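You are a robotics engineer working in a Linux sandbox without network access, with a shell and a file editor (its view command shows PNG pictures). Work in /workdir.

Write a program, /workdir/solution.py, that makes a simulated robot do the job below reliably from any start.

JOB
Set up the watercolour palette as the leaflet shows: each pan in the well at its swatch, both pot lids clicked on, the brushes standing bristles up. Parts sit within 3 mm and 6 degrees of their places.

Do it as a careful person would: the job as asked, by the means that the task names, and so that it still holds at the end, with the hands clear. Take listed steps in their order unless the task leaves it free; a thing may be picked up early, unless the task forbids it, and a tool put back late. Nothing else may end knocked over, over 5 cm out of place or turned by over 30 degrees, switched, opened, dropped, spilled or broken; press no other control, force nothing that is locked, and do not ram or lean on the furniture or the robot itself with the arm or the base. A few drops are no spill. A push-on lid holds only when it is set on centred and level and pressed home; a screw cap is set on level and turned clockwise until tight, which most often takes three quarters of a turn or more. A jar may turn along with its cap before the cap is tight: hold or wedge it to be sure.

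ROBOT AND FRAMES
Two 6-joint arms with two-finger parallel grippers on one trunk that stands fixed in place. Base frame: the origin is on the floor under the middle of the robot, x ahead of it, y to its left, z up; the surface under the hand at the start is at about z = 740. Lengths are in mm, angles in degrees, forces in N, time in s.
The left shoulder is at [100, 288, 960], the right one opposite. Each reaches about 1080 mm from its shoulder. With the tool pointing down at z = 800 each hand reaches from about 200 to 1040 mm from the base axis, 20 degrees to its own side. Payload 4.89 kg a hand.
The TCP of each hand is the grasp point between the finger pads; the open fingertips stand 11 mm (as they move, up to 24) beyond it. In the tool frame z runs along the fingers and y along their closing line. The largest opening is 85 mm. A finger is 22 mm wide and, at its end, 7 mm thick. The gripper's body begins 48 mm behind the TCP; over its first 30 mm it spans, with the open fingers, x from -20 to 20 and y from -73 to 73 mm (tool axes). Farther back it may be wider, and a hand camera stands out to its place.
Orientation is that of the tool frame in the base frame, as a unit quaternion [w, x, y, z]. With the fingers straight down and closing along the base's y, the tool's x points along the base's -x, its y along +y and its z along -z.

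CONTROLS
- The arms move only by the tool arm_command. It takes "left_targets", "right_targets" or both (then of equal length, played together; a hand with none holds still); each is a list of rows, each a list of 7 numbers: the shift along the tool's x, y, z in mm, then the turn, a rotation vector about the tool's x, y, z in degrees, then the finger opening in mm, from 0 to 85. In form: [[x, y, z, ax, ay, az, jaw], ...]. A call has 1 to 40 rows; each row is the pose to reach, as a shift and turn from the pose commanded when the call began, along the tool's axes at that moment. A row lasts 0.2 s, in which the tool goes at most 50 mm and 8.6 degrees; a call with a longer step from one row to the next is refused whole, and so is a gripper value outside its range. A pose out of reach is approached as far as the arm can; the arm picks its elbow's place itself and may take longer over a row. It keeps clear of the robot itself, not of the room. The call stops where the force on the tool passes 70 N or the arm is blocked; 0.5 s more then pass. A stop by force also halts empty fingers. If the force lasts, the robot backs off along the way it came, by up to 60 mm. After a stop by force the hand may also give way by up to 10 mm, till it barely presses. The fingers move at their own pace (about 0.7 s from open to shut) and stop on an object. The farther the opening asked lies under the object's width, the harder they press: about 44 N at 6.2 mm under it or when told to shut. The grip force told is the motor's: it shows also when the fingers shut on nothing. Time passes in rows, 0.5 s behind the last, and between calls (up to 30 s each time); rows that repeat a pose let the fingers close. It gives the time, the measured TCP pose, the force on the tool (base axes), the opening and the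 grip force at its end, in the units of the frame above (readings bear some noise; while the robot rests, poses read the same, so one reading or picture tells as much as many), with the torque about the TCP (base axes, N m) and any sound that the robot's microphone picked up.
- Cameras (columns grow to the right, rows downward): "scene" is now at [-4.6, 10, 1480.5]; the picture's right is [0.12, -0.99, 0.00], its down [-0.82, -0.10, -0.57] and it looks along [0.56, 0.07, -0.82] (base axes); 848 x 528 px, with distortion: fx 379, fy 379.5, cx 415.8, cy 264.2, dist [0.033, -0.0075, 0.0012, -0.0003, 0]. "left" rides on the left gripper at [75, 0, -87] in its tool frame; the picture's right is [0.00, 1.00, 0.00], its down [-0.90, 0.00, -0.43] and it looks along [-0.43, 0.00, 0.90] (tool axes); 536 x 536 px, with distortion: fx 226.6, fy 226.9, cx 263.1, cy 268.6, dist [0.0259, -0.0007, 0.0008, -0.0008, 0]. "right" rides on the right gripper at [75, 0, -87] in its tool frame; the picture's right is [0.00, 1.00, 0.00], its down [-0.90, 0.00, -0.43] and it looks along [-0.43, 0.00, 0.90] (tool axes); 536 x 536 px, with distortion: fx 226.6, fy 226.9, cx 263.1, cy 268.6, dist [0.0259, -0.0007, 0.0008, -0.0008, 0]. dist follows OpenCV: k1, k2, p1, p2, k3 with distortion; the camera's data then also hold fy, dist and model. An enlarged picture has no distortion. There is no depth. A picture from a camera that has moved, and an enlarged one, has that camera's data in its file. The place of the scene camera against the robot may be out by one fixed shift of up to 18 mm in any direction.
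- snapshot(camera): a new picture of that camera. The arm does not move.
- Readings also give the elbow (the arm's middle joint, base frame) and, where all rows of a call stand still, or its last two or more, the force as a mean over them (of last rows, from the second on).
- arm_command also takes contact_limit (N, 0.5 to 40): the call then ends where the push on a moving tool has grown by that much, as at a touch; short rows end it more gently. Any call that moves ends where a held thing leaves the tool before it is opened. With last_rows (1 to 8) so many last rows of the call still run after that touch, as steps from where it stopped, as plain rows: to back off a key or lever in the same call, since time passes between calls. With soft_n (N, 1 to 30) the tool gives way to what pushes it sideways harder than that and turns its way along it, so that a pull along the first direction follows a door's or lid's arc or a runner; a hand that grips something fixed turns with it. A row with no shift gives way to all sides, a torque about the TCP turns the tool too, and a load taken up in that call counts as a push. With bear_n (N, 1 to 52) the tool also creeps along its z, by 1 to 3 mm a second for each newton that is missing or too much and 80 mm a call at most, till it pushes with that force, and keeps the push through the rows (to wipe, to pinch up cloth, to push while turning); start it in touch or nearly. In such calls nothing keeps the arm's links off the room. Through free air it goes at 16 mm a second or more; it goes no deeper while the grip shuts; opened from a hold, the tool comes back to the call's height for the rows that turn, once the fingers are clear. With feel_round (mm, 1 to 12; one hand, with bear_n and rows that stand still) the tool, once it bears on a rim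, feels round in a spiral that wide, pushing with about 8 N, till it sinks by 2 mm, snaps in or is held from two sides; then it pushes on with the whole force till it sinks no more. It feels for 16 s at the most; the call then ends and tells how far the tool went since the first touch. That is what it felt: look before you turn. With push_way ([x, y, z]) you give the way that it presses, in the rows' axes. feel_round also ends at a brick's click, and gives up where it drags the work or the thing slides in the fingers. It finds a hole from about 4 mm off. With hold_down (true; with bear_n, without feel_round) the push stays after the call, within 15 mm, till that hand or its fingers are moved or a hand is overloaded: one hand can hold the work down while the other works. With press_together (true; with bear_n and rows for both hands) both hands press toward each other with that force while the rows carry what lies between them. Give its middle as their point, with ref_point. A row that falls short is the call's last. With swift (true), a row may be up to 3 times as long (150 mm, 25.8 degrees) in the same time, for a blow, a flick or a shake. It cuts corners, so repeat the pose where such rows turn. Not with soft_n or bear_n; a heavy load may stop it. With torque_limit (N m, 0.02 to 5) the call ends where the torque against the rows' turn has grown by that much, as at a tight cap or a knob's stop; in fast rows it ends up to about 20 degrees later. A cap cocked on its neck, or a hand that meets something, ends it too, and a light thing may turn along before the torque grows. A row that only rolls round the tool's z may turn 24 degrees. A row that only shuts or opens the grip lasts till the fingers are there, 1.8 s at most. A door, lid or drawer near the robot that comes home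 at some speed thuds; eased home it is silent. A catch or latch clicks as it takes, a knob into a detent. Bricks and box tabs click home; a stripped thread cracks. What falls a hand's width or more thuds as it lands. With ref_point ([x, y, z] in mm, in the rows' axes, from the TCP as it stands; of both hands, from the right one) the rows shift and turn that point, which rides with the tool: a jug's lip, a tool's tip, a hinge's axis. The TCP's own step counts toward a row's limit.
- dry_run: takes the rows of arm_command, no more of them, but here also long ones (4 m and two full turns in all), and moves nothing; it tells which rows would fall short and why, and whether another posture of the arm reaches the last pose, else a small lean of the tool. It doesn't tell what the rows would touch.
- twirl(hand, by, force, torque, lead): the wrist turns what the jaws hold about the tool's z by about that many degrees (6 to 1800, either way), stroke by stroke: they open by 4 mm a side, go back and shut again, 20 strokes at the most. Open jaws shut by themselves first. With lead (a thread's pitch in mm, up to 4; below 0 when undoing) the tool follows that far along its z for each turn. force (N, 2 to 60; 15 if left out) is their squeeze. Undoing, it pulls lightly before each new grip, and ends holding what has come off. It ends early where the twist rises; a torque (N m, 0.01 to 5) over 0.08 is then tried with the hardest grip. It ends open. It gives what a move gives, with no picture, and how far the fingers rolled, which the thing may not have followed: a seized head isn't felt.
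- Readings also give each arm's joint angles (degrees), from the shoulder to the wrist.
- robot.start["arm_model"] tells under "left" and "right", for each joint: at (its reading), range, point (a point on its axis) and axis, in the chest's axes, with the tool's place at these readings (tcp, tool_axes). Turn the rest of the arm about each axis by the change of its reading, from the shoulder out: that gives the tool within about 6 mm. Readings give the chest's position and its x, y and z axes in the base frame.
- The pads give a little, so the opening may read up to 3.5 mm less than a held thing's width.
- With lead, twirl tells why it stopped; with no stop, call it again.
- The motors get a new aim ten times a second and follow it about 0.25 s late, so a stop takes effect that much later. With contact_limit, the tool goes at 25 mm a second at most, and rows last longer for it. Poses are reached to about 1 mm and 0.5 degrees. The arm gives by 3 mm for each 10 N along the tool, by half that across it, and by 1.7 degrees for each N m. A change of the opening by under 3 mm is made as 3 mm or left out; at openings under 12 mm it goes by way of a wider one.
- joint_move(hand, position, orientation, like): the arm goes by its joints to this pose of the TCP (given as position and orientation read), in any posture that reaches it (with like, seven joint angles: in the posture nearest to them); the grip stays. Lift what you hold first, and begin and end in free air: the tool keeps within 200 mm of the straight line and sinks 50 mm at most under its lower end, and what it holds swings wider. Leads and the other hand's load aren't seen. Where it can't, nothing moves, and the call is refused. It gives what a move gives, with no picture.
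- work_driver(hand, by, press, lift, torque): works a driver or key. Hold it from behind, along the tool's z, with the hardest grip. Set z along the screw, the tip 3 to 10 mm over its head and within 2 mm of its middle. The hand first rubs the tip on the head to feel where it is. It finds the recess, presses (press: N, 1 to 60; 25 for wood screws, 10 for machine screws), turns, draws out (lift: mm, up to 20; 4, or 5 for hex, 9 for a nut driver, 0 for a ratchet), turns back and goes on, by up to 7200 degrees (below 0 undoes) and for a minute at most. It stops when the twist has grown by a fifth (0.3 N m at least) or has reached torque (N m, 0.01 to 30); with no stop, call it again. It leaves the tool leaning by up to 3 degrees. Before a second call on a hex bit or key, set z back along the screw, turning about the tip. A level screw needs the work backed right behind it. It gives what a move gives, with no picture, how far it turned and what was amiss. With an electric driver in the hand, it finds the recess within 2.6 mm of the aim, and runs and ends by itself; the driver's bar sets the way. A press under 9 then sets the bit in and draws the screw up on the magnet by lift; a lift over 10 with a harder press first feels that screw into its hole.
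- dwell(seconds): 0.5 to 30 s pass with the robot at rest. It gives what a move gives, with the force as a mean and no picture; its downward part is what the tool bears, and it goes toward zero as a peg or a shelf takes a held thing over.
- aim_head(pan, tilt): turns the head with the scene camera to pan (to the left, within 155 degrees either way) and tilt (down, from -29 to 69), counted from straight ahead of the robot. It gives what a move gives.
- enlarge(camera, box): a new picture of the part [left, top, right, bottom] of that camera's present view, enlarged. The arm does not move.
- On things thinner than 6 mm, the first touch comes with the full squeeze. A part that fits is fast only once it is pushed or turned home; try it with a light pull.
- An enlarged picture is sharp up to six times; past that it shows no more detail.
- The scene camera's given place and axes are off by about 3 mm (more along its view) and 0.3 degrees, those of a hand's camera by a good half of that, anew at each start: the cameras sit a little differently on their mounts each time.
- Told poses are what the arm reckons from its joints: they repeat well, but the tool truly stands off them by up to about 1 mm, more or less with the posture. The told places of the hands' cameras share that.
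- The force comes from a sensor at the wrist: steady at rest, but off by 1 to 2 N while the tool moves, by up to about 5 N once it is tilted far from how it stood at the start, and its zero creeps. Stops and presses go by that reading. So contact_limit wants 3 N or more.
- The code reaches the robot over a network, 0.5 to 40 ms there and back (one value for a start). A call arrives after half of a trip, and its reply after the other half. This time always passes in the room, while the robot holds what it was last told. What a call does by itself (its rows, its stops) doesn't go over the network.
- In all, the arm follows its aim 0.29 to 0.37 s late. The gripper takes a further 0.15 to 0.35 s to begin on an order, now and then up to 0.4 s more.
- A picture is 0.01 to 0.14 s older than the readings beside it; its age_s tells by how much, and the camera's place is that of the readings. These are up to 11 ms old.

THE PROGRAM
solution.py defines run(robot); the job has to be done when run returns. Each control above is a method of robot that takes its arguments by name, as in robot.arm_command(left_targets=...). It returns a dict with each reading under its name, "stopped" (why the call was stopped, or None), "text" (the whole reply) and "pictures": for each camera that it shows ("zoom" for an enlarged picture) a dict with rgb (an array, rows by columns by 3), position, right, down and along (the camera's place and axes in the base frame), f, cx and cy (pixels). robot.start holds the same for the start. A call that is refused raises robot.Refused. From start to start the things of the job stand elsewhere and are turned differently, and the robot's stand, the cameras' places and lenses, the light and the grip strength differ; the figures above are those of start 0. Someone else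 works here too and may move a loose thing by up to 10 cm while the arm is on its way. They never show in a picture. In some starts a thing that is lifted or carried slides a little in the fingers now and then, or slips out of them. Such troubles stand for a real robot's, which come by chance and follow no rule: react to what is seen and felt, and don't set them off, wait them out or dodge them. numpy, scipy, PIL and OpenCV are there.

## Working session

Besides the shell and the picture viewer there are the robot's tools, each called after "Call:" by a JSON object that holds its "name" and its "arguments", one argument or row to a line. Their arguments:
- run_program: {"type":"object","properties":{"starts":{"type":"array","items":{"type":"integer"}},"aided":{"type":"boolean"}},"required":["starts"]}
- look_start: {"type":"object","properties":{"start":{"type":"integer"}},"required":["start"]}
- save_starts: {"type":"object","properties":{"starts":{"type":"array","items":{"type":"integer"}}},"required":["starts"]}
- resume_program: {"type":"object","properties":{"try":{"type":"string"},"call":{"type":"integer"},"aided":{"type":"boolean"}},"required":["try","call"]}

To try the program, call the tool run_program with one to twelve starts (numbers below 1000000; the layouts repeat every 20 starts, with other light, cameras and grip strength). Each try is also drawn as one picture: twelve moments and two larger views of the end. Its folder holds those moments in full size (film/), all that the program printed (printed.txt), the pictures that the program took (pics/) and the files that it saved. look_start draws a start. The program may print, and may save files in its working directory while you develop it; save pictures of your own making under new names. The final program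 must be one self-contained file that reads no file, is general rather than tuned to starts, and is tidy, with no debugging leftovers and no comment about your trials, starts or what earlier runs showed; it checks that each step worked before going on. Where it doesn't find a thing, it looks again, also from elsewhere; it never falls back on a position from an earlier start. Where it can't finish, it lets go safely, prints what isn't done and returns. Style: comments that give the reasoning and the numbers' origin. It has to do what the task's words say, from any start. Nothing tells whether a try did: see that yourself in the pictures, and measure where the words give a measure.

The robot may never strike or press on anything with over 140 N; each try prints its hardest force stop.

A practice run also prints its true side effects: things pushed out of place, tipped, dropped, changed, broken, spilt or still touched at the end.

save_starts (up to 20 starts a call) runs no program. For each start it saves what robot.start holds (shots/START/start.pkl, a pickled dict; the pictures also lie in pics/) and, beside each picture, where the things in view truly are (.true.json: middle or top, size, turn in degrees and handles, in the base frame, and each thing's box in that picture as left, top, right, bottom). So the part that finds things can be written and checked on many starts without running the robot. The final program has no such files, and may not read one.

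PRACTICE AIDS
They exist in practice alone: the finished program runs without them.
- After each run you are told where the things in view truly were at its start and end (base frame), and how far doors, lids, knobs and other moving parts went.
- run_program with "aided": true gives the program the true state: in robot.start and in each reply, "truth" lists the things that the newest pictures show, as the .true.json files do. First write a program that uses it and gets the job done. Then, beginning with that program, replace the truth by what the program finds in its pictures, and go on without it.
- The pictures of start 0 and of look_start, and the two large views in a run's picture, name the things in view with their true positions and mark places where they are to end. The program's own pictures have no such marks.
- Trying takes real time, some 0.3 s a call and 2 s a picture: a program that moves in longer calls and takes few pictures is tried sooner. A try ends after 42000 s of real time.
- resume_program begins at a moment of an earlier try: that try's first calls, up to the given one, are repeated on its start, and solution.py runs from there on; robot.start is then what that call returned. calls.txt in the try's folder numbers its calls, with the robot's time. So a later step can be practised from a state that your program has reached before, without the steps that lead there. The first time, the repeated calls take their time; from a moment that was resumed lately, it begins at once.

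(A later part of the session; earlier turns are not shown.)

```bash
cd /workdir && cat src/b_view.py
```

```text
# ----------------------------------------------------------------- geometry

def unit(v):
    v = np.asarray(v, float)
    return v / np.maximum(np.linalg.norm(v, axis=-1, keepdims=True), 1e-9)


def turned(vector):
    """The rotation matrix of a rotation vector in degrees."""
    return Rotation.from_rotvec(vector, degrees=True).as_matrix()


def lifted(xy, z=0.0):
    xy = np.asarray(xy, float)[..., :2]
    return np.concatenate([xy, np.broadcast_to(z, xy.shape[:-1])[..., None]], -1)


def apart(a, b):
    """Distance seen from above."""
    return np.linalg.norm(np.asarray(a)[..., :2] - np.asarray(b)[..., :2], axis=-1)


def box_corners(low, high):
    return np.array([(x, y, z) for x in (low[0], high[0]) for y in (low[1], high[1])
                     for z in (low[2], high[2])], float)


def box_distance(points, low, high):
    """Distance to an upright box; below zero inside it."""
    over = np.maximum(low - points, points - high)
    return np.linalg.norm(np.maximum(over, 0), axis=-1) + np.minimum(over.max(-1), 0)


@dataclass
class Frame:
    """A place and three axes (columns)."""
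    at: np.ndarray
    axes: np.ndarray = field(default_factory=lambda: np.eye(3))

    @staticmethod
    def level(at, yaw):
        return Frame(np.array(at, float), turned([0, 0, yaw]))

    @staticmethod
    def tipped(at, toward, tilt):
        """With its z axis tipped toward that direction, so that its y axis stays level."""
        return Frame(np.array(at, float), turned([0, 0, toward]) @ turned([0, tilt, 0]))

    def out(self, points):
        return np.asarray(points, float) @ self.axes.T + self.at

    def into(self, points):
        return (np.asarray(points, float) - self.at) @ self.axes

    def carry(self, inner):
        return Frame(self.out(inner.at), self.axes @ inner.axes)

    def relative(self, other):
        return Frame(self.into(other.at), self.axes.T @ other.axes)

    def nudged(self, step):
        """Shifted by step[:3] and turned about its own place by step[3:]."""
        return Frame(self.at + step[:3], turned(step[3:]) @ self.axes)

    @property
    def yaw(self):
        return np.degrees(np.arctan2(self.axes[1, 0], self.axes[0, 0]))

    @property
    def toward(self):
        return np.degrees(np.arctan2(self.axes[1, 2], self.axes[0, 2]))

    @property
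    def tilt(self):
        return np.degrees(np.arccos(np.clip(self.axes[2, 2], -1, 1)))


def fingertip(gap):
    """How far the fingertips stand beyond the TCP (felt on a table top)."""
    return float(np.interp(gap, [0, 12, 33, 40, 48, 60, 85],
                           [23.8, 24.1, 23.0, 22.3, 21.2, 18.3, 10.7]))


def hand_boxes(gap):
    """The gripper as boxes (low, high) in the tool frame."""
    tip, half = fingertip(gap), gap / 2
    side = [((-11, half, tip - 38), (11, half + 7.5, tip)),             # pad
            ((-8, half + 7, tip - 45), (8, half + 14, tip - 7)),        # its backing
            ((-14, half + 2, tip - 62), (14, half + 24, tip - 38)),     # links
            ((-20, 0, -95), (20, 60 + 0.16 * gap, tip - 62))]           # knuckles
    boxes = [(np.array(low, float), np.array(high, float)) for low, high in side]
    boxes += [(np.array([low[0], -high[1], low[2]]), np.array([high[0], -low[1], high[2]]))
              for low, high in boxes]
    return boxes


# The camera with its bracket, and the case on the gripper's back.
BODY_BOXES = [(np.array([20.0, -20, -135]), np.array([95.0, 20, -80])),
              (np.array([-68.0, -30, -145]), np.array([20.0, 30, -85]))]


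# ----------------------------------------------------------------- pictures

class View:
    """A picture with its camera.  `mount` corrects the camera's told place."""

    def __init__(self, picture, mount=None, arm=None):
        u, _, vt = np.linalg.svd(np.array([picture[k] for k in ('right', 'down', 'along')]).T)
        self.told = Frame(np.array(picture['position'], float), u @ vt)
        self.frame = self.told.carry(mount) if mount else self.told
        self.focal = np.array([picture['f'], picture.get('fy', picture['f'])])
        self.middle = np.array([picture['cx'], picture['cy']])
        self.dist = picture.get('dist', [0.0] * 5)
        self.rgb = np.asarray(picture['rgb'], np.float32)
        self.size = np.array(self.rgb.shape[1::-1])
        self.tool, self.gap = (arm.pose, arm.gap) if arm else (None, None)

    def project(self, points):
        local = self.frame.into(points)
        depth = np.maximum(local[..., 2], 1e-3)
        x, y = np.clip(local[..., 0] / depth, -3, 3), np.clip(local[..., 1] / depth, -3, 3)
        k1, k2, p1, p2, k3 = self.dist
        r2 = np.minimum(x * x + y * y, 4.0)     # the lens model folds back beyond the picture
        swell = 1 + r2 * (k1 + r2 * (k2 + r2 * k3))
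        bent = np.stack([x * swell + 2 * p1 * x * y + p2 * (r2 + 2 * x * x),
                         y * swell + 2 * p2 * x * y + p1 * (r2 + 2 * y * y)], -1)
        return bent * self.focal + self.middle

    def scale(self, point):
        """Pixels to the millimetre at that point."""
        return self.focal[0] / max(self.frame.into(point)[2], 1.0)

    def inset(self, uv):
        """How many pixels these lie inside the picture."""
        return np.minimum(uv, self.size - 1 - uv).min(-1)

    def pixels(self, uv):
        grid = np.asarray(uv if uv.ndim == 3 else uv.reshape(-1, 1, 2), np.float32)
        values = cv2.remap(self.rgb, grid, None, cv2.INTER_LINEAR, borderMode=cv2.BORDER_REPLICATE)
        return values.reshape(uv.shape[:-1] + (3,))

    def colours(self, points):
        return self.pixels(self.project(points))

    def crosses(self, points, frame, low, high):
        """Whether the line of sight to each point meets that box of that frame."""
        eye = frame.into(self.frame.at)
        ray = frame.into(points) - eye
        ray = np.where(np.abs(ray) < 1e-6, 1e-6, ray)
        a, b = (low - eye) / ray, (high - eye) / ray
        enter, leave = np.minimum(a, b).max(-1), np.maximum(a, b).min(-1)
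        return (enter < leave) & (enter < 1) & (leave > 0)

    def shows(self, points):
        """Whether each point lies in the picture, and not behind the own gripper."""
        seen = self.inset(self.project(points)) > 2
        if self.tool is not None:
            # Between fingers that are nearly shut it is too dark to see an edge.
            for low, high in hand_boxes(self.gap) + hand_boxes(0) * (self.gap < 15):
                seen &= ~self.crosses(points, self.tool, low - 0.7, high + 0.7)
        return seen


def zoomed(robot, camera, box, mount, arm=None):
    reply = robot.enlarge(camera=camera, box=np.array(box, int).tolist())
    return View(reply['pictures']['zoom'], mount, arm)


class Grid:
    """A patch of the table; rows run along x, columns along y."""

    def __init__(self, low, high, step):
        self.low, self.step = np.array(low[:2], float), step
        axes = [np.arange(low[i], high[i], step) for i in (0, 1)]
        self.xy = np.stack(np.meshgrid(*axes, indexing='ij'), -1)

    def points(self, z):
        return lifted(self.xy, z)

    def place(self, cell):
        return self.low + np.asarray(cell, float) * self.step


def tone(rgb):
    """Log brightness, red over blue, and green over both: light only adds to these."""
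    r, g, b = np.moveaxis(np.log(np.asarray(rgb, np.float32) + 12.0), -1, 0)
    return np.stack([(r + g + b) / 3, r - b, g - (r + b) / 2], -1)


# ------------------------------------------------- fitting outlines to edges
# An outline is a pair of arrays: points on a thing's edges, and the edges' ways.

def joined(*outlines):
    return tuple(np.concatenate(arrays) for arrays in zip(*outlines))


def circle(centre, radius, z, count=48):
    angle = np.linspace(0, 2 * np.pi, count, endpoint=False)
    way = np.stack([np.cos(angle), np.sin(angle)], -1)
    return lifted(np.add(centre, radius * way), z), lifted(way[:, ::-1] * (-1, 1))


def line(start, end, count):
    start, end = np.array(start, float), np.array(end, float)
    share = (np.arange(count)[:, None] + 0.5) / count
    return start + share * (end - start), np.tile(unit(end - start), (count, 1))


def facing(radius, z, eye, count=48, side=1):
    """The arc of a circle about the z axis that faces the eye (side -1: the far arc)."""
    points, ways = circle((0, 0), radius, z, count)
    keep = side * (points[:, :2] @ eye[:2] - radius ** 2) > 0.15 * radius * np.hypot(*eye[:2])
    return points[keep], ways[keep]


def flanks(eye, foot, top, count):
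    """Both silhouette lines of a cone about the z axis; foot and top are (radius, z)."""
    distance = np.hypot(*eye[:2])
    if distance < 1.5 * max(foot[0], top[0]):
        return np.zeros((0, 3)), np.zeros((0, 3))
    lines = []
    for side in (1, -1):
        angle = np.arctan2(eye[1], eye[0]) + side * np.arccos(foot[0] / distance)
        way = np.array([np.cos(angle), np.sin(angle)])
        lines.append(line(lifted(foot[0] * way, foot[1]), lifted(top[0] * way, top[1]), count))
    return joined(*lines)


def part_outline(kind, sunk=False):
    """A part's edges as a function of the eye's place; a well hides its foot."""
    def handle(eye):
        profile = [(4.05, 26.0)] + HANDLE[1:] if sunk else HANDLE
        ends = [HANDLE[-1]] if sunk else [HANDLE[0], HANDLE[-1]]
        return joined(*[flanks(eye, a, b, int(b[1] - a[1]) // 2) for a, b in pairwise(profile)],
                      *[facing(*ring, eye) for ring in ends])

    def end(eye, z, outward, chamfer, inner):
        edge, rise = z - outward * chamfer, outward * (eye[2] - z) / max(np.hypot(*eye[:2]), 1)
        if rise < 0.12:     # turned away from the eye
            return [facing(kind.radius, edge, eye, 64)]
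        if not chamfer:
            return [circle((0, 0), kind.radius, z, 64), circle((0, 0), inner, z, 64)]
        if rise > 1:
            return [circle((0, 0), kind.radius, edge, 64)]
        # Seen from under 45 degrees, the face hides the chamfer's far side.
        return [facing(inner, z, eye, 64, -1), facing(kind.radius, edge, eye, 64)]

    def outline(eye):
        parts = end(eye, kind.height, 1, kind.chamfer, kind.inner)
        if not sunk:
            wall = (kind.radius, kind.bevel + 1), (kind.radius, kind.height - kind.chamfer - 1)
            parts += end(eye, 0, -1, kind.bevel, kind.radius - kind.bevel)
            parts += [flanks(eye, *wall, int(kind.height / 2))]
        return joined(*parts)
    return handle if kind is BRUSH else outline


def top_outline(size, spacing):
    corners = np.array([(-1, -1, 0), (1, -1, 0), (1, 1, 0), (-1, 1, 0)]) * size / 2
    return joined(*[line(a, b, int(np.linalg.norm(b - a) / spacing))
                    for a, b in zip(corners, np.roll(corners, -1, 0))])


def swatch_frame(seat):
    return Frame.level(lifted(seat.place[:2] + SWATCH), 7)


def swatch_outline(seat):
    """A swatch is a stroke 15 by 7 mm with round ends, slanted by 7 degrees."""
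    points, ways = circle((0, 0), 3.5, 0, 14)
    points[:, 0] += 4 * np.sign(points[:, 0])
    points, ways = joined((points, ways), line((-4, 3.5, 0), (4, 3.5, 0), 4),
                          line((-4, -3.5, 0), (4, -3.5, 0), 4))
    frame = swatch_frame(seat)
    return frame.out(points), ways @ frame.axes.T


def column(kind, foot):
    """The place, radius and top of a part that stands on the palette, or hangs over it."""
    return foot, kind.radius, foot[2] + kind.height


def palette_outline(standing=()):
    """The palette's edges, less those behind the columns that stand on it."""
    wells = [circle(seat.place[:2], seat.kind.radius + PLAY, 0, 32)
             for seat in PANS + DISHES + POTS]
    rings = [circle(seat.place[:2], 11.0, 0, 32) for seat in BRUSHES]   # printed round the holes
    points, ways = joined(top_outline(PALETTE, 3.0), *wells, *rings, *map(swatch_outline, PANS))

    def outline(eye):
        keep = np.ones(len(points), bool)
        for place, radius, height in standing:
            for z in np.arange(0, min(height, 0.9 * eye[2]) + 1, 3.0):
                keep &= apart(points + (eye - points) * z / eye[2], place) > radius + 2
        return points[keep], ways[keep]
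    return outline


class Edges:
    """Colour steps across an outline, as the picture shows them about a guessed pose."""

    def __init__(self, view, outline, pose, reach):
        local, ways = outline(pose.into(view.frame.at))
        seen = view.shows(pose.out(local))
        points, ways = pose.out(local[seen]), ways[seen] @ pose.axes.T
        self.count = len(points)
        if self.count < 12:
            return
        uv = view.project(points)
        along = unit(view.project(points + 0.05 * ways) - uv)
        across = along[:, ::-1] * (1, -1)
        steps = np.arange(-np.ceil(reach) - 1.5, np.ceil(reach) + 1.6, 0.5)
        rays = uv[:, None] + steps[:, None] * across[:, None]
        profile = sum(view.pixels(rays + k * along[:, None]) for k in (-1, 0, 1)) / 3
        self.strength = np.linalg.norm(profile[:, 3:] - profile[:, :-3], axis=-1)
        self.offsets = (steps[3:] + steps[:-3]) / 2
        # Pixels that each point moves across its edge, per mm and per degree of the pose.
        self.slopes = np.stack(
            [((view.project(pose.nudged(step).out(local[seen])) - uv) * across).sum(-1) / 0.01
             for step in 0.01 * np.eye(6)], -1)

    def best_of(self, steps, blur):
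        """The pose step that lays the outline on most edges, strong or faint."""
        votes = self.strength / (self.strength + 25.0)
        votes = gaussian_filter1d(votes, 2 * blur, axis=1, mode='nearest')
        index = np.rint((steps @ self.slopes.T - self.offsets[0]) * 2).astype(int)
        index = np.clip(index, 0, len(self.offsets) - 1)
        return steps[votes[np.arange(self.count), index].sum(1).argmax()]

    def nearest(self, reach):
        """Offset and weight of the clearest edge near each point."""
        left, mid, right = self.strength[:, :-2], self.strength[:, 1:-1], self.strength[:, 2:]
        offsets = self.offsets[1:-1]
        peak = (mid >= left) & (mid > right) & (np.abs(offsets) <= reach)
        merit = np.where(peak, np.sqrt(mid) * np.exp(-(offsets / reach) ** 2), 0)
        pick = np.arange(self.count), merit.argmax(1)
        a, b, c = left[pick], mid[pick], right[pick]
        fine = np.clip(0.25 * (a - c) / np.minimum(a - 2 * b + c, -1e-6), -0.25, 0.25)
        # Grain alone makes steps of up to about 7 grey levels.
        return offsets[pick[1]] + fine, (merit[pick] > 0) * np.clip((b - 7) / 14, 0, 1)


@dataclass
class Fit:
    pose: Frame
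    support: float      # share of the visible outline that lies on an edge
    count: int          # visible outline points


def fit_outline(view, outline, guess, search, sigma, yaw_search=0.0):
    """Lay an outline on the picture's edges, within `search` mm of a guessed pose.

    sigma holds how far each of the pose's six numbers may be expected to be off.
    """
    scale = view.scale(guess.at)
    pose, sigma = guess, np.array(sigma, float)
    # Ever finer grids of level shifts and turns: a long step is only roughly right for circles.
    while search * scale > 3:
        pitch = max(search / 12, 1.0 / scale)
        shifts = np.arange(-np.ceil(search / pitch), np.ceil(search / pitch) + 1) * pitch
        yaws = np.linspace(-yaw_search, yaw_search, 9) if yaw_search else [0.0]
        steps = np.array([(x, y, 0, 0, 0, a) for x in shifts for y in shifts for a in yaws])
        edges = Edges(view, outline, pose, 1.5 * (search + 2.5 * yaw_search) * scale + 3)
        if edges.count < 12:
            return Fit(guess, 0.0, edges.count)
        pose = pose.nudged(edges.best_of(steps, max(0.8, 0.6 * pitch * scale)))
        search, yaw_search = search / 2.5, yaw_search / 2.5
    for reach in (3.5, 3.0, 2.5, 2.0, 1.5, 1.5):
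        edges = Edges(view, outline, pose, reach)
        if edges.count < 12:
            return Fit(guess, 0.0, edges.count)
        offset, weight = edges.nearest(reach)
        so_far = np.r_[pose.at - guess.at,
                       Rotation.from_matrix(pose.axes @ guess.axes.T).as_rotvec(degrees=True)]
        step = np.zeros(6)
        for _ in range(4):      # least squares in which far edges lose their weight
            miss = offset - edges.slopes @ step
            trust = weight / (1 + (miss / (0.3 * reach)) ** 2) ** 2
            normal = edges.slopes.T @ (trust[:, None] * edges.slopes) + np.diag(sigma ** -2)
            step = np.linalg.solve(normal, edges.slopes.T @ (trust * offset) - so_far / sigma ** 2)
        pose = pose.nudged(step)
    on_edge = np.abs(offset - edges.slopes @ step) < max(0.7, 0.2 * scale)
    return Fit(pose, float(np.mean(on_edge * np.minimum(2 * weight, 1))), edges.count)


def fit_part(view, kind, guess, search, doubt, sunk=False):
    """doubt: how far the guess may be off sideways, in height and in tilt."""
    sigma = np.r_[np.repeat(doubt, (2, 1, 2)), 5]
    yaw_search = 4.0 if guess.tilt > 60 else 0.0    # only a lying part has a yaw to find
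    return fit_outline(view, part_outline(kind, sunk), guess, search, sigma, yaw_search)


def best_fit(fits):
    return max(fits, key=lambda fit: fit.support)


def leanings(pose, tilt):
    """The pose tipped all ways by that angle, about its foot."""
    return [Frame.tipped(pose.at, toward, tilt) for toward in range(0, 360, 45)]


def middle_of(kind, pose):
    return pose.out(kind.height / 2 * UP)


def about(kind, middle):
    """The pose of a part whose middle has that frame."""
    return Frame(middle.out(-kind.height / 2 * UP), middle.axes)


def flipped(kind, pose):
    """In the same place, but with top and foot swapped."""
    return pose.carry(Frame(kind.height * UP, turned([0, 180, 0])))


def half_height(kind, tilt):
    """How far a part with that tilt reaches over and under its middle."""
    tilt = np.radians(tilt)
    return kind.height / 2 * abs(np.cos(tilt)) + kind.radius * abs(np.sin(tilt))


def lowest(kind, pose):
    return middle_of(kind, pose)[2] - half_height(kind, pose.tilt)


def tumbles(kind, pose):
    """The ways a part may lean or lie on what that pose rests on."""
    middle, ground = middle_of(kind, pose), lowest(kind, pose)
    middles = [Frame.tipped(lifted(middle, ground + half_height(kind, tilt)), toward, tilt)
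               for tilt, step in ((0, 360), (14, 45), (28, 45), (44, 30), (67, 20), (90, 15))
               for toward in range(0, 360, step)]
    return [about(kind, frame) for frame in middles]


def right_way(view, kind, fit, before):
    """Of the fit and its flipped twin, the one whose end toward the camera looks right."""
    fits = [fit, fit_part(view, kind, flipped(kind, fit.pose), 2, (9, 2, 2))]
    # The first is to have its mouth toward the camera; a lid's mouth is its foot.
    fits.sort(key=lambda each: each.pose.into(view.frame.at)[2], reverse=kind is not LID)
    mouth = fits[0].pose.carry(Frame(kind.height * (kind is not LID) * UP))
    if abs(unit(mouth.into(view.frame.at))[2]) < 0.3:       # too slanting to see into
        axis = before.axes[:, 2]
        return max(fits, key=lambda each: each.support + 0.1 * each.pose.axes[:, 2] @ axis)
    radii = [*np.linspace(3, kind.inner - 2, 6), kind.inner - 0.5, (kind.inner + kind.radius) / 2]
    rings = np.array([circle((0, 0), radius, 0, 32)[0] for radius in radii])
    light = tone(view.colours(mouth.out(rings)))[..., 0]
    # A pan's rim is lighter than the paint's edge by 0.2 or more; its foot's bevel is darker.
    if kind is PAN:
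        log('  rim', np.median(light[-1] - light[-2]).round(2))  #DEV
        return fits[0] if np.median(light[-1] - light[-2]) > 0.07 else fits[1]
    # A shut end is evenly lit to within 0.035 (the glossy lid: 0.06); a hollow has twice that.
    plane, face = lifted(rings[:-2], 1).reshape(-1, 3), light[:-2].ravel()
    uneven = np.std(face - plane @ np.linalg.lstsq(plane, face, rcond=None)[0])
    log('  uneven', uneven.round(3))  #DEV
    return fits[0] if uneven > {DISH: 0.055, POT: 0.07, LID: 0.095}[kind] else fits[1]
```

```bash
cd /workdir && cat src/c_find.py
```

```text
# ------------------------------------------------- finding things from afar

class Overview:
    """Enlarged pictures from one place, read as one picture."""

    def __init__(self, whole, tiles, table):
        self.whole, self.views, self.eye = whole, tiles, whole.frame.at
        points = Grid(table.low, table.high, 20.0).points(TABLE)
        self.table_tone = commonest(tone(whole.colours(points[whole.shows(points)])))

    def best(self, point):
        return max(self.views, key=lambda view: view.inset(view.project(point)))

    def colours(self, points):
        """Each from the picture that has the point farthest from its border."""
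        places = [view.project(points) for view in self.views]
        choice = np.argmax([view.inset(uv) for view, uv in zip(self.views, places)], 0)
        colours = [view.pixels(uv) for view, uv in zip(self.views, places)]
        return np.choose(choice[..., None], colours)

    def shade(self, points):
        """The tones at these points, less the table's."""
        return tone(self.colours(points)) - self.table_tone

    def at_height(self, point, z):
        """The point at height z on the same line of sight."""
        return self.eye + (point - self.eye) * (z - self.eye[2]) / (point[..., 2:] - self.eye[2])


def ramp(value, none, full):
    """0 at `none`, 1 at `full`, straight between."""
    return np.clip((value - none) / (full - none), 0, 1)


def unlike(a, b):
    """Distance between tones; brightness counts less, as shadows and glare change it."""
    return np.linalg.norm((a - b) * (0.7, 1.0, 1.3), axis=-1)


def unlike_handle(shade, paint):
    """The same for a glossy handle; red differs from wood mostly in its lack of green."""
    return np.linalg.norm((shade - paint) * (0, 0.6, 1.6), axis=-1)


def same_hue(shade, other):
    off = shade - other
    return (np.linalg.norm(off[..., 1:], axis=-1) < 0.11) & (np.abs(off[..., 0]) < 0.45)


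def commonest(shades):
    """The middle tone of the commonest colour."""
    common = shades[(unlike(shades[:, None], shades) < 0.06).sum(1).argmax()]
    return np.median(shades[same_hue(shades, common)], 0)


@dataclass
class Table:
    low: np.ndarray     # near right corner
    high: np.ndarray    # far left corner


def find_table(view):
    """The largest patch of the colour that is commonest within the arms' reach."""
    grid = Grid((100, -650), (1350, 950), 4.0)
    shade = tone(view.colours(grid.points(TABLE)))
    near = shade[(np.abs(grid.xy - (650, 150)) < (350, 400)).all(-1)][::37]
    alike = same_hue(shade, commonest(near)).astype(np.uint8)
    alike = cv2.morphologyEx(alike, cv2.MORPH_OPEN, np.ones((5, 5)))
    _, labels, stats, _ = cv2.connectedComponentsWithStats(alike, connectivity=4)
    top = labels == 1 + stats[1:, cv2.CC_STAT_AREA].argmax()
    return Table(*np.percentile(grid.xy[top], [0.2, 99.8], axis=0))


def match_shape(grid, evidence, z, reach, inside, around, yaws):
    """Where the evidence is high `inside` a shape and low `around` it: pose and contrast."""
    span = np.arange(-(reach // grid.step), reach // grid.step + 1) * grid.step
    window = lifted(np.stack(np.meshgrid(span, span, indexing='ij'), -1))
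    evidence, best = evidence.astype(np.float32), (None, -np.inf)
    for yaw in yaws:
        local = np.abs(Frame.level((0, 0, 0), yaw).into(window))[..., :2]
        plus = (local < inside).all(-1)
        minus = (local < around).all(-1) & ~plus
        kernel = plus / plus.sum() - minus / minus.sum()
        score = cv2.filter2D(evidence, -1, kernel, borderType=cv2.BORDER_REPLICATE)
        cell = np.unravel_index(score.argmax(), score.shape)
        if score[cell] > best[1]:
            best = Frame.level(lifted(grid.place(cell), z), yaw), score[cell]
    return best


def woodness(shade):
    """Both woods are redder than the table by 0.6 to 0.9, paper only by 0.3."""
    return ramp(shade[..., 1], 0.35, 0.55) * ramp(np.abs(shade[..., 2] - 0.07), 0.3, 0.2)


def hidden(view, points, frame, size, margin=0.0):
    """Whether the points lie in or behind a box that hangs under that frame."""
    high = size * (0.5, 0.5, 0) + margin
    return view.crosses(points, frame, -high - size * UP, high)


def find_palette(overview, table, standing, before=None):
    def fit(guess, search):
        return fit_outline(overview.whole, palette_outline(standing), guess, search,
                           (9, 9, 9, 0.2, 0.2, 3), search / 8)

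    if before and (still := fit(before, 8)).support > 0.8:
        return still
    grid = Grid(table.low, table.high, 4.0)
    top = TABLE + PALETTE[2]
    wood = woodness(overview.shade(grid.points(top)))
    rough, _ = match_shape(grid, wood, top, 200, PALETTE[:2] / 2, PALETTE[:2] / 2 + 16,
                           range(0, 180, 4))
    # Only the wells and swatches tell which way round it lies.
    return best_fit(fit(rough.nudged(np.r_[0, 0, 0, 0, 0, turn]), 36) for turn in (0, 180))


def leaflet_outline(_):
    """The card's frame lies in the middle of its foot, x pointing away from the robot."""
    half, rise = LEAFLET[0] / 2, np.array([LEAFLET[1], 0, LEAFLET[2]]) / 4
    corners = np.array([(0, -half, 0), (0, half, 0)])
    return joined(line(*corners, 60), *[line(corner, corner + rise, 12) for corner in corners])


def leaflet_face(leaflet):
    """The printed face as a box that hangs under a frame."""
    _, back, height = LEAFLET
    slope = np.degrees(np.arctan2(height, back))
    face = Frame(np.array([back, 0, height]) / 2, turned([0, -slope, 0]))
    return leaflet.carry(face), np.array([np.hypot(back, height), LEAFLET[0], 3.0])


def find_leaflet(overview, table, palette, before):
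    grid = Grid(table.low, table.high, 4.0)
    points = grid.points(TABLE)
    card = ramp(np.linalg.norm(overview.shade(points)[..., 1:], axis=-1), 0.1, 0.2)
    card[hidden(overview.whole, points, palette, PALETTE, 5)] = 0
    # A strip along its foot is card, with bare table in front and at both ends.
    half = np.array([24, LEAFLET[0] / 2])
    strip, _ = match_shape(grid, card, TABLE, 240, half, half + 16, range(-39, 40, 3))
    rough = Frame(strip.out([-half[0], 0, 0]), strip.axes)
    sigma = 9, 9, 0.1, 0.1, 0.1, 3
    return best_fit(fit_outline(overview.whole, leaflet_outline, guess, 20, sigma, 3)
                    for guess in (before, rough) if guess)


def find_block(overview, table, screens, before):
    """The brushes' block is the wood that is left beside the screens (frames and sizes)."""
    grid = Grid(table.low, table.high, 3.0)
    top = TABLE + BLOCK[2]
    wood = woodness(overview.shade(grid.points(top)))
    behind = overview.at_height(grid.points(top), TABLE)
    for frame, size in screens:
        wood[hidden(overview.whole, behind, frame, size, 3)] = 0
    half = BLOCK[:2] / 2
    rough, _ = match_shape(grid, wood, top, 90, half, half + 24, range(0, 180, 5))
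    sigma = 9, 9, 0.1, 0.1, 0.1, 9
    return best_fit(fit_outline(overview.best(guess.at), block_outline, guess, 20, sigma, 10)
                    for guess in (before, rough) if guess)


def block_outline(eye):
    """Its top, and the foot of the sides that face the eye."""
    points, ways = top_outline(BLOCK, 3.0)
    outward = np.cross(ways, UP)
    seen = ((eye - points) * outward).sum(-1) > 0
    return joined((points, ways), (points[seen] - BLOCK * UP, ways[seen]))


def read_paints(overview, palette):
    """The tones, against the table's, of the pans' swatches and the rings round the brush holes."""
    marks = {seat: swatch_frame(seat).out(line((-4, 0, 0), (4, 0, 0), 9)[0]) for seat in PANS}
    marks.update({seat: circle(seat.place[:2], 8.7, 0)[0] for seat in BRUSHES})
    return {seat: np.median(overview.shade(palette.out(mark)), 0) for seat, mark in marks.items()}


def ring_votes(rgb, radii):
    """For each radius, how much of a circle about each cell lies on edges that follow it."""
    shade = cv2.GaussianBlur(tone(rgb), (0, 0), 0.8)
    slope = np.gradient(shade, axis=0) + 1j * np.gradient(shade, axis=1)
    # Squaring doubles the angle, so that an edge counts the same from light to dark or back.
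    edges = (slope ** 2).sum(-1) / ((np.abs(slope) ** 2).sum(-1) + 0.02 ** 2)
    offset = np.arange(-26, 27)[:, None] + 1j * np.arange(-26, 27)
    for radius in radii:
        ring = np.exp(-((np.abs(offset) - radius) / 0.9) ** 2)
        kernel = ring / ring.sum() * np.exp(2j * np.angle(offset))
        yield sum(cv2.filter2D(part(edges).astype(np.float32), -1, part(kernel))
                  for part in (np.real, np.imag))


class Circles:
    """How well the top of each kind of round part would fit, all over the table."""
    LEVEL = TABLE + PAN.height

    def __init__(self, overview, table):
        self.overview, self.grid = overview, Grid(table.low - 25, table.high + 25, 1.0)
        kinds, eye = (PAN, DISH, POT, LID), overview.eye[2]
        # All are sought at one level, where a top that lies higher looks larger.
        radii = [(kind.radius + kind.inner) / 2 * (eye - self.LEVEL) / (eye - TABLE - kind.height)
                 for kind in kinds]
        picture = overview.colours(self.grid.points(self.LEVEL))
        self.votes = dict(zip(kinds, ring_votes(picture, radii)))

    def peaks(self):
        """Points whose lines of sight pass through the middle of a circle."""
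        best = np.max(list(self.votes.values()), 0)
        cells = np.argwhere((best == maximum_filter(best, 25)) & (best > 0.45))
        return lifted(self.grid.place(cells), self.LEVEL)

    def near(self, point, kind):
        """The best circle within 3 mm of that line of sight: its place at that height, its vote."""
        cell = np.rint(self.overview.at_height(point, self.LEVEL)[:2] - self.grid.low).astype(int)
        i, j = np.clip(cell - 3, 0, np.array(self.grid.xy.shape[:2]) - 7)
        patch = self.votes[kind][i:i + 7, j:j + 7]
        cell = np.add(np.unravel_index(patch.argmax(), patch.shape), (i, j))
        middle = lifted(self.grid.place(cell), self.LEVEL)
        return self.overview.at_height(middle, point[2]), patch.max()


@dataclass(eq=False)
class Part:
    seat: Seat          # where it belongs
    poses: list         # where its foot may be, the likeliest first

    @property
    def kind(self):
        return self.seat.kind

    @property
    def pose(self):
        return self.poses[0]

    @property
    def middle(self):
        return middle_of(self.kind, self.pose)


class Scene:
    """The parts as one overview shows them.  `known` holds those that are found already."""
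    # A part costs 0.1 to 0.4 (see `rate`), wells and chance edges 0.6 and more.
    LIMIT = 0.55

    def __init__(self, overview, table, palette, block, leaflet, paints, blanks):
        self.overview, self.table, self.palette, self.block = overview, table, palette, block
        self.screen, self.paints, self.blanks = leaflet_face(leaflet), paints, blanks
        self.circles = Circles(overview, table)

    def doubts(self, kind, point):
        """How often a hand has looked in vain for such a part on that line of sight."""
        return sum(other is kind and apart(self.overview.at_height(point, blank[2]), blank) < 20
                   for other, blank in self.blanks)

    def looks(self, seat):
        """The tones on rings of that part's top, by their radius."""
        if seat.kind is PAN:    # its thin white rim takes on some of the paint's tone
            paint = self.paints[seat]
            return {4: paint, 8: paint, 12: paint, 15.9: 0.75 * WHITE + 0.25 * paint}
        return {DISH: {6: WHITE - 0.15 * BRIGHTER, 12: WHITE - 0.15 * BRIGHTER, 20.7: WHITE},
                POT: {6: STEEL, 12: STEEL, 17.2: STEEL + 0.3 * BRIGHTER},
                LID: {6: BLACK, 12: BLACK, 17.5: BLACK}}[seat.kind]

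    def rate(self, seat, point):
        """The place near that point that is most like the part's top, and how unlike it that is."""
        top, vote = self.circles.near(point, seat.kind)
        looks = self.looks(seat)
        rings = np.array([circle(top[:2], radius, top[2], 24)[0] for radius in looks])
        off = self.overview.shade(rings) - np.array(list(looks.values()))[:, None]
        off[..., 0] -= 0.6 * np.median(off[..., 0])     # shadow on all of it counts little
        return top, np.median(unlike(off, 0), 1).mean() + 1 - vote

    def stands(self, seat, foot):
        """Whether that brush stands there; it has the colour of the ring round its seat."""
        # The handle's foot may be hidden behind the other brush, and it may lean a little.
        across = unit(np.cross(UP, foot - self.overview.eye))
        heights, asides = np.arange(36, 84, 2)[:, None, None], np.arange(-3, 4)[:, None]
        handle = self.overview.shade(foot + heights * UP + asides * across)
        return np.minimum(unlike_handle(handle, self.paints[seat]).min(1), 0.6).mean() < 0.3

    def shows(self, seat):
        """Whether the seat holds its part."""
        def cost(other):
            return self.rate(other, self.palette.out(other.place) + other.kind.height * UP)[1]

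        if seat.kind is BRUSH:
            return self.stands(seat, self.palette.out(seat.place))
        # A lid and its pot show at nearly the same place, and the lid hides the pot.
        limit = min(self.LIMIT, cost(POT_OF[seat])) if seat in LIDS else self.LIMIT
        return cost(seat) < limit or (seat in POTS and self.shows(LID_OF[seat]))

    def taken(self, points, known):
        """Whether these points lie in line with the leaflet or with the top of a known part."""
        low = self.overview.at_height(points, TABLE + 6)
        taken = hidden(self.overview.whole, low, *self.screen)
        for part in known:
            top = part.pose.out(part.kind.height * UP)
            taken |= apart(self.overview.at_height(points, top[2]), top) < part.kind.radius - 3
        return taken

    def resting_poses(self, kind, top):
        """One picture gives only the line of sight: where on it could the part rest?"""
        def foot(z):
            return self.overview.at_height(top, z + kind.height) - kind.height * UP

        def outside(point):
            return box_distance(self.palette.into(point)[:2], -PALETTE[:2] / 2, PALETTE[:2] / 2)

        places = [self.palette.out(seat.place) for seat in SEATS
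                  if seat.kind is kind or (seat.kind.radius > kind.radius and seat not in LIDS)]
        feet = [foot(place[2]) for place in places if apart(foot(place[2]), place) < 4]
        if outside(foot(TABLE)) > kind.radius - 6:
            feet.append(foot(TABLE))
        if outside(foot(self.palette.at[2])) < 0:   # on the wood, or on seated pans
            feet += [foot(self.palette.at[2]), foot(self.palette.at[2] + PAN.height - PAN.depth)]
        feet.append(foot(TABLE + PALETTE[2] / 2))   # leaning on something
        return [Frame(place) for place in feet]

    def round_parts(self, seats, known):
        """The parts for these seats that show a circle; a pan goes to the swatch of its colour."""
        spots = self.circles.peaks()
        spots = spots[~self.taken(spots, known)]
        cost, tops = np.full((len(seats), len(spots) + len(seats)), self.LIMIT), {}
        for (i, seat), (j, spot) in product(enumerate(seats), enumerate(spots)):
            top = self.overview.at_height(spot, TABLE + seat.kind.height)
            tops[i, j], cost[i, j] = self.rate(seat, top)
            cost[i, j] += 0.2 * self.doubts(seat.kind, spot)
        log('cost', cost[linear_sum_assignment(cost)])  #DEV
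        return [Part(seats[i], self.resting_poses(seats[i].kind, tops[i, j]))
                for i, j in zip(*linear_sum_assignment(cost)) if j < len(spots)]

    def upright_parts(self, seats, known):
        """The parts for these seats that stand straight, the brushes in one of the four holes."""
        found = [Part(seat, [self.palette.carry(Frame(np.array(seat.place)))])
                 for seat in seats if self.shows(seat)]
        found = [part for part in found if not self.doubts(part.kind, part.middle)]
        seats = [seat for seat in seats if all(part.seat is not seat for part in found)]
        found += self.round_parts([seat for seat in seats if seat.kind is not BRUSH], known + found)
        holes = list(self.block.out(BLOCK_FEET)) if self.block else []
        holes += [self.palette.out(seat.place) for seat in BRUSHES]
        for seat in seats:
            if seat.kind is BRUSH:
                feet = [foot for foot in holes if self.stands(seat, foot)]
                found += [Part(seat, [Frame(foot)]) for foot in feet[:1]]
        return found

    def strange(self, points, known):
        """How surely these points show something that is no table, wood, mark or known thing."""
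        view, shade = self.overview.whole, self.overview.shade(points)
        on_table = self.overview.at_height(points, TABLE)
        on_wood = self.palette.into(self.overview.at_height(points, self.palette.at[2]))
        free = view.shows(points) & ~hidden(view, on_table, *self.screen, 5)
        free &= box_distance(on_table[..., :2], self.table.low, self.table.high) < -8
        for frame, size in ((self.palette, PALETTE), (self.block, BLOCK)):
            if frame:
                free &= ~hidden(view, on_table, frame, size, 4) | (woodness(shade) < 0.5)
        for seat in PANS:
            free &= apart(on_wood, seat.place[:2] + SWATCH) > 10
        for seat in BRUSHES:
            free &= apart(on_wood, seat.place) > 13
        for part in known:
            for z in np.arange(0, part.kind.height + 4, 4.0):
                axis = part.pose.out(z * UP)
                free &= apart(self.overview.at_height(points, axis[2]), axis) > part.kind.radius + 3
        # Shadows keep the table's hue to within 0.08; black and steel are off by 0.11 or more.
        hue = np.linalg.norm(cv2.GaussianBlur(shade[..., 1:], (0, 0), 1), axis=-1)
        return free * ramp(hue, 0.07, 0.12)

    def stray_part(self, seat, known):
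        """A part that has fallen over shows no circle; take it for the largest strange thing."""
        kind, grid = seat.kind, Grid(self.table.low - 15, (REACH, self.table.high[1]), 1.5)
        points = grid.points(TABLE + min(kind.height / 2, kind.radius))
        strange = self.strange(points, known)
        if kind is BRUSH:
            return self.fallen_brush(seat, grid, points, strange)
        if self.block:      # its shaded side has lost the wood's hue
            strange[hidden(self.overview.whole, points, self.block, BLOCK, 6)] = 0
        strange = cv2.morphologyEx(strange, cv2.MORPH_OPEN, np.ones((3, 3)))
        cover = cv2.GaussianBlur(strange, (0, 0), 0.7 * kind.radius / grid.step)
        peaks = np.nonzero((cover == maximum_filter(cover, 21)) & (cover > 0.12))
        spots = [(share / 3 ** self.doubts(kind, point), point)
                 for share, point in zip(cover[peaks], points[peaks])]
        log('strays', [(p[:2].round().tolist(), c.round(2)) for c, p in spots])  #DEV
        share, middle = max(spots, key=lambda spot: spot[0], default=(0, None))
        if share <= 0.12:   # a part in the open covers 0.2 to 0.6 of its spot
            return None
        return Part(seat, self.resting_poses(kind, middle + kind.height / 2 * UP))

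    def fallen_brush(self, seat, grid, points, strange):
        """A stripe of the handle's colour; which end is its foot, and its height, is left open."""
        paint = ramp(unlike_handle(self.overview.shade(points), self.paints[seat]), 0.45, 0.2)
        half = np.array([(HANDLE[-1][1] - HANDLE[0][1]) / 2, 3.5])
        stripe, contrast = match_shape(grid, paint * strange, points[0, 0, 2], 54, half, half + 7,
                                       range(0, 180, 3))
        log('stripe', stripe.at, stripe.yaw, contrast)  #DEV
        poses = []
        for turn, (foot, tip) in product((0, 180), BRUSH_RESTS):
            way = Frame.level(stripe.at, stripe.yaw + turn)
            ends = [self.overview.at_height(way.out((x, 0, 0)), TABLE + BRUSH.radius + z)
                    for x, z in ((-half[0] - HANDLE[0][1], foot), (half[0], tip))]
            lying = Frame(ends[0], np.tile(unit(ends[1] - ends[0]), (3, 1)).T)
            poses.append(Frame.tipped(lying.at, lying.toward, lying.tilt))
        return Part(seat, poses) if contrast > 0.2 else None
```

```bash
cd /workdir && cat src/d_arm.py
```

```text
# ----------------------------------------------------------------- the arms

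class Trouble(Exception):
    """A step did not work; the hand lets go safely and the table is looked at anew."""


def stance(at, yaw, lean=0.0):
    """The tool pointing down, leaning about the line along which its fingers close."""
    return Frame(np.array(at, float), turned([0, 0, yaw]) @ turned([0, lean + 180, 0]))


def raised(pose, by):
    return Frame(pose.at + by * UP, pose.axes)


def turn_between(a, b):
    """The rotation vector, in degrees and base axes, from one frame to another."""
    return Rotation.from_matrix(b.axes @ a.axes.T).as_rotvec(degrees=True)


@dataclass
class Room:
    """What the arm has to miss: balls (x, y, z, radius), the wall, the table and the palette."""
    balls: np.ndarray
    table: Table
    palette: Frame

    def above(self, points):
        """How far these points are from the table and the palette."""
        high = PALETTE * (0.5, 0.5, 0)
        wood = box_distance(self.palette.into(points), -high - PALETTE * UP, high)
        return np.minimum(wood, points[..., 2] - TABLE)


class Arm:
    # Read from the arm model: the two long links, how far the wrist's middle lies behind the
    # TCP and beside the arm's plane, and the length of the wrist's short link.
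    UPPER, FORE, HAND, ASIDE, WRIST = 425.0, 392.0, 242.0, 134.0, 100.0
    GIVE = 0.53     # how far the aim lies under a tool that presses, for each newton (measured)

    def __init__(self, robot, side):
        self.robot, self.side, self.sign = robot, side, 1 if side == 'left' else -1
        first_joint = robot.start['arm_model'][side]['point'][0]
        self.base = np.add(robot.start['chest position'], first_joint)
        self.read(robot.start)
        self.aim, self.jaw = self.pose, min(self.gap, 85.0)
        self.lens = self.pose.relative(View(robot.start['pictures'][side]).told)
        self.mount = None
        self.heard = ''
        # High, and near the chest, the hand hides none of the table from the head.
        self.rest = stance((370, 370 * self.sign, 1150), 0)

    def read(self, reply):
        w, x, y, z = reply[self.side + '_orientation']
        self.pose = Frame(np.array(reply[self.side + '_position'], float),
                          Rotation.from_quat([x, y, z, w]).as_matrix())
        self.gap, self.reply = reply[self.side + '_finger_gap'], reply

    def heading(self, wrist):
        """The direction of the arm's plane, in radians, for that place of the wrist."""
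        out = wrist - self.base
        aside = np.minimum(self.ASIDE / apart(wrist, self.base), 1)
        return np.arctan2(out[..., 1], out[..., 0]) + self.sign * np.arcsin(aside)

    def yaw(self, pose):
        """The tool's yaw, counted the way round that the last joint can reach it, and its twist."""
        ahead = np.degrees(self.heading(pose.at - self.HAND * pose.axes[:, 2]))
        yaw = np.degrees(np.arctan2(-pose.axes[0, 1], pose.axes[1, 1]))
        twist = (yaw - ahead + 180) % 360 - 180
        return ahead + twist, twist

    def links(self, at, axes):
        """Balls that cover the arm for each pose, and how much reach is to spare."""
        along = axes[:, :, 2]
        wrist = at - self.HAND * along
        heading = self.heading(wrist)
        ahead = lifted(np.stack([np.cos(heading), np.sin(heading)], -1))
        outward = self.sign * np.cross(UP, ahead)
        knee = wrist + self.WRIST * unit(np.cross(self.sign * outward, along))
        end = knee + self.ASIDE * outward       # the forearm's end, in the arm's plane
        span = np.linalg.norm(end - self.base, axis=-1, keepdims=True)
        way = (end - self.base) / span
        part = (span ** 2 + self.UPPER ** 2 - self.FORE ** 2) / (2 * span)
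        rise = np.sqrt(np.maximum(self.UPPER ** 2 - part ** 2, 0))
        elbow = self.base + part * way + rise * np.cross(way, self.sign * outward)
        # Each link as its ends, a number of balls and their radius (measured in pictures).
        spans = [(at - 110 * along, wrist - 20 * along, 5, 48), (wrist, knee, 4, 48),
                 (knee, knee, 1, 70), (knee, end + 20 * outward, 6, 52),
                 (end, elbow, 12, 50), (elbow, elbow, 1, 65)]
        balls = [np.c_[a + share * (b - a), np.full(len(at), radius)]
                 for a, b, count, radius in spans for share in np.linspace(0, 1, count)]
        # With the wrist within 280 mm of the first joint's axis, the arm meets the robot's body.
        spare = np.minimum(self.UPPER + self.FORE - 6 - span[:, 0], apart(wrist, self.base) - 280)
        return np.stack(balls, 1), spare

    def clearance(self, poses, gap, room, load=()):
        """For each pose, the least room round the arm, the hand and its load (boxes)."""
        at, axes = np.array([p.at for p in poses]), np.array([p.axes for p in poses])
        boxes = hand_boxes(gap) + BODY_BOXES + list(load)
        corners = np.concatenate([box_corners(*box) for box in boxes]) @ axes.swapaxes(1, 2)
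        corners += at[:, None]
        links, least = self.links(at, axes)
        # The wall stands just beyond the table's left edge.
        wall = room.table.high[1]
        least = np.minimum(least, wall - corners[..., 1].max(1))
        least = np.minimum(least, wall - (links[..., 1] + links[..., 3]).max(1))
        bulk = corners[:, 8 * len(hand_boxes(gap)):8 * (len(boxes) - len(load))]
        under = (links[..., 2] - links[..., 3]).min(1)
        least = np.min([least, room.above(bulk).min(1) - 8, under - TABLE - PALETTE[2]], 0)
        for i, pose in enumerate(poses):
            # What lies wholly under the fingertips can't be met.
            balls = room.balls[room.balls[:, 2] + room.balls[:, 3] > corners[i, :, 2].min() - 6]
            near = balls[np.linalg.norm(balls[:, :3] - pose.at, axis=1) < 220]
            if len(near):
                local = pose.into(near[:, :3])
                low, high = np.array(boxes).transpose(1, 0, 2)[:, :, None]
                least[i] = min(least[i], (box_distance(local, low, high) - near[:, 3]).min())
            tall = balls[balls[:, 2] > under[i] - 40]
            if len(tall):
                between = np.linalg.norm(links[i, :, None, :3] - tall[:, :3], axis=-1)
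                least[i] = min(least[i], (between - links[i, :, None, 3] - tall[:, 3]).min())
        return least

    def between(self, a, b, step, turn=8.0):
        """Poses from a to b in even steps; the wrist turns the way round that it can."""
        yaws = self.yaw(a)[0], self.yaw(b)[0]
        bare = [Frame(p.at, turned([0, 0, -yaw]) @ p.axes) for p, yaw in zip((a, b), yaws)]
        lean = turn_between(*bare)
        angle = np.hypot(yaws[1] - yaws[0], 1.2 * np.linalg.norm(lean))
        count = int(max(np.linalg.norm(b.at - a.at) / step, angle / turn)) + 1
        return [Frame(a.at + share * (b.at - a.at),
                      turned([0, 0, yaws[0] + share * (yaws[1] - yaws[0])])
                      @ turned(share * lean) @ bare[0].axes)
                for share in np.arange(1, count + 1) / count]

    def routes(self, start, goal, floor):
        """Ways to the goal as lists of corners, the low and straight ones first."""
        def level(pose, z):
            return raised(pose, max(z - pose.at[2], 0))
        middle = (start.at + goal.at) / 2
        halfway = self.between(start, goal, apart(start.at, goal.at) / 1.5 + 1, np.inf)[0]
        aside = unit(np.cross(UP, goal.at - start.at))
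        options = sorted(product((0, 20, 45, 80, 120, 170, 240), (0, 70, -70, 140, -140)),
                         key=lambda option: option[0] + 0.3 * abs(option[1]))
        # At the end of its reach the arm can't rise as high as is wanted.
        for climb, bend in options + [(-30, 0), (-60, 0)]:
            z = floor + climb
            first, last = level(start, z), level(goal, z)
            if bend:
                yield [first, Frame(lifted(middle + bend * aside, z), halfway.axes), last, goal]
            else:
                yield [first, last, goal]

    def travel(self, goal, room, floor, load=(), step=45.0):
        """Go there by the first way that has room, with the TCP at least `floor` high."""
        best, most = None, 0.0
        ends = self.clearance([self.aim, goal], self.jaw, room, load).min()
        for corners in self.routes(self.aim, goal, floor):
            poses = [pose for a, b in pairwise(corners[:-1]) for pose in self.between(a, b, 15, 10)]
            least = self.clearance(corners[:1] + poses, self.jaw, room, load).min()
            if least > most:
                best, most = corners, least
            if least > min(8.0, ends - 1):
                best = corners
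                break
        if best is None:
            raise Trouble('no free way for the %s arm' % self.side)
        log('  route', len(best), 'z', round(best[0].at[2]), round(best[-2].at[2]), 'least', round(least, 1), 'ends', round(ends, 1))  #DEV
        poses = []
        for a, b in pairwise([self.aim] + best):
            if np.linalg.norm(b.at - a.at) > 1 or np.linalg.norm(turn_between(a, b)) > 0.5:
                # The arm lags its aim by up to two rows: waiting keeps it from cutting the corner.
                poses += poses[-1:] * 2 + self.between(a, b, step)
        self.follow(poses + [goal])

    def targets(self, poses):
        """The poses as rows; a turn that passes 180 degrees has to be told as going on."""
        rows, turn = [], np.zeros(3)
        for pose in poses:
            short = turn_between(self.aim, pose) @ self.aim.axes
            turn = min(short, short - 360 * unit(short), key=lambda way: np.linalg.norm(way - turn))
            rows.append(np.r_[self.aim.into(pose.at), turn, self.jaw].tolist())
        return {self.side + '_targets': rows}

    def reaches(self, corners):
        """Whether the robot itself finds all these poses in reach, one after the other."""
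        poses = [pose for a, b in pairwise([self.aim] + corners)
                 for pose in self.between(a, b, 400.0, 60.0)]
        text = self.robot.dry_run(**self.targets(poses))['text']
        if 'fall short' in text: log('  DRY', self.side, [(p.at.round().tolist(), round(self.yaw(p)[0]), round(180 - p.tilt)) for p in corners[1::3]], len(poses), text)  #DEV
        return 'fall short' not in text

    def command(self, poses, **options):
        """One call of the arm; gives whether it ended at a touch."""
        self.read(self.robot.arm_command(**self.targets(poses), **options))
        stopped = self.reply['stopped']
        if self.reply.get('heard') or (stopped and 'contact_limit' not in options): log('  REPLY', self.reply['clock'], self.reply.get('heard'), stopped, self.pose.at, self.gap)  #DEV
        self.heard += str(self.reply.get('heard') or '')
        # The joints stick and slip, so the tool lands up to 0.5 mm off its aim, anew each time.
        # Taking over just a quarter of that miss stops any drift without chasing the scatter.
        miss = np.r_[self.pose.at - poses[-1].at, turn_between(poses[-1], self.pose)]
        self.aim = self.pose if stopped else poses[-1].nudged(np.clip(miss, -2, 2) / 4)
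        if stopped and 'changed by as much as was asked' not in stopped:
            raise Trouble('the %s arm was stopped: %s' % (self.side, stopped))
        return bool(stopped)

    def follow(self, poses):
        """Go through these poses in free air."""
        goal = poses[-1]
        while poses:
            # A call takes 40 rows, and their turns are told from where it begins.
            turns = np.cumsum([np.linalg.norm(turn_between(a, b))
                               for a, b in pairwise([self.aim] + poses)])
            count = min(40, int((turns < 120).sum()))
            self.command(poses[:count])
            poses = poses[count:]
        if np.linalg.norm(self.pose.at - goal.at) > 2:
            # Rows count from the aim, which is known only roughly: feel along the rest of the way.
            log('  SHORT', self.pose.at - goal.at, self.reply[self.side + '_contact_force'])  #DEV
            self.aim = Frame(self.pose.at, self.aim.axes)
            touched = self.command(self.between(self.aim, goal, 5.0)[:40], contact_limit=5)
            if touched or np.linalg.norm(self.pose.at - goal.at) > 3:
                raise Trouble('the %s arm fell short' % self.side)

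    def go(self, goal, step=25.0):
        self.follow(self.between(self.aim, goal, step) + [goal])

    def lower(self, by):
        """Creep down by that much, or till something is touched; gives whether it was."""
        start = self.aim
        poses = self.between(start, raised(start, -by), max(2.5, by / 39))     # 40 rows at most
        touched = self.command(poses, contact_limit=4)
        if touched:     # the aim stays on its line, as far along as the tool got
            self.aim = raised(start, self.pose.at[2] - start.at[2])
        return touched

    def push(self, force, rows):
        """Press straight down with that force; gives the pose at which the push would cease."""
        start = self.aim
        self.command([start] * rows, bear_n=force, push_way=(-UP @ start.axes).tolist())
        level = raised(start, self.pose.at[2] - start.at[2])
        self.aim = raised(level, -self.GIVE * force)
        return level

    def set_jaw(self, jaw):
        self.jaw, aim = float(np.clip(jaw, 0, 85)), self.aim
        self.command([aim] * 3)
        self.aim = aim      # a load on the fingers bends the arm, but leaves its aim

    def look(self, centre, reach):
        """An enlarged picture of what lies within `reach` of that place."""
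        whole = View(self.robot.start['pictures'][self.side])
        whole.frame = self.pose.carry(self.lens)
        size = min(2 * reach * whole.scale(centre), whole.size[0])
        corner = np.clip(whole.project(centre) - size / 2, 0, whole.size - size)
        return zoomed(self.robot, self.side, np.r_[corner, corner + size], self.mount, self)
```

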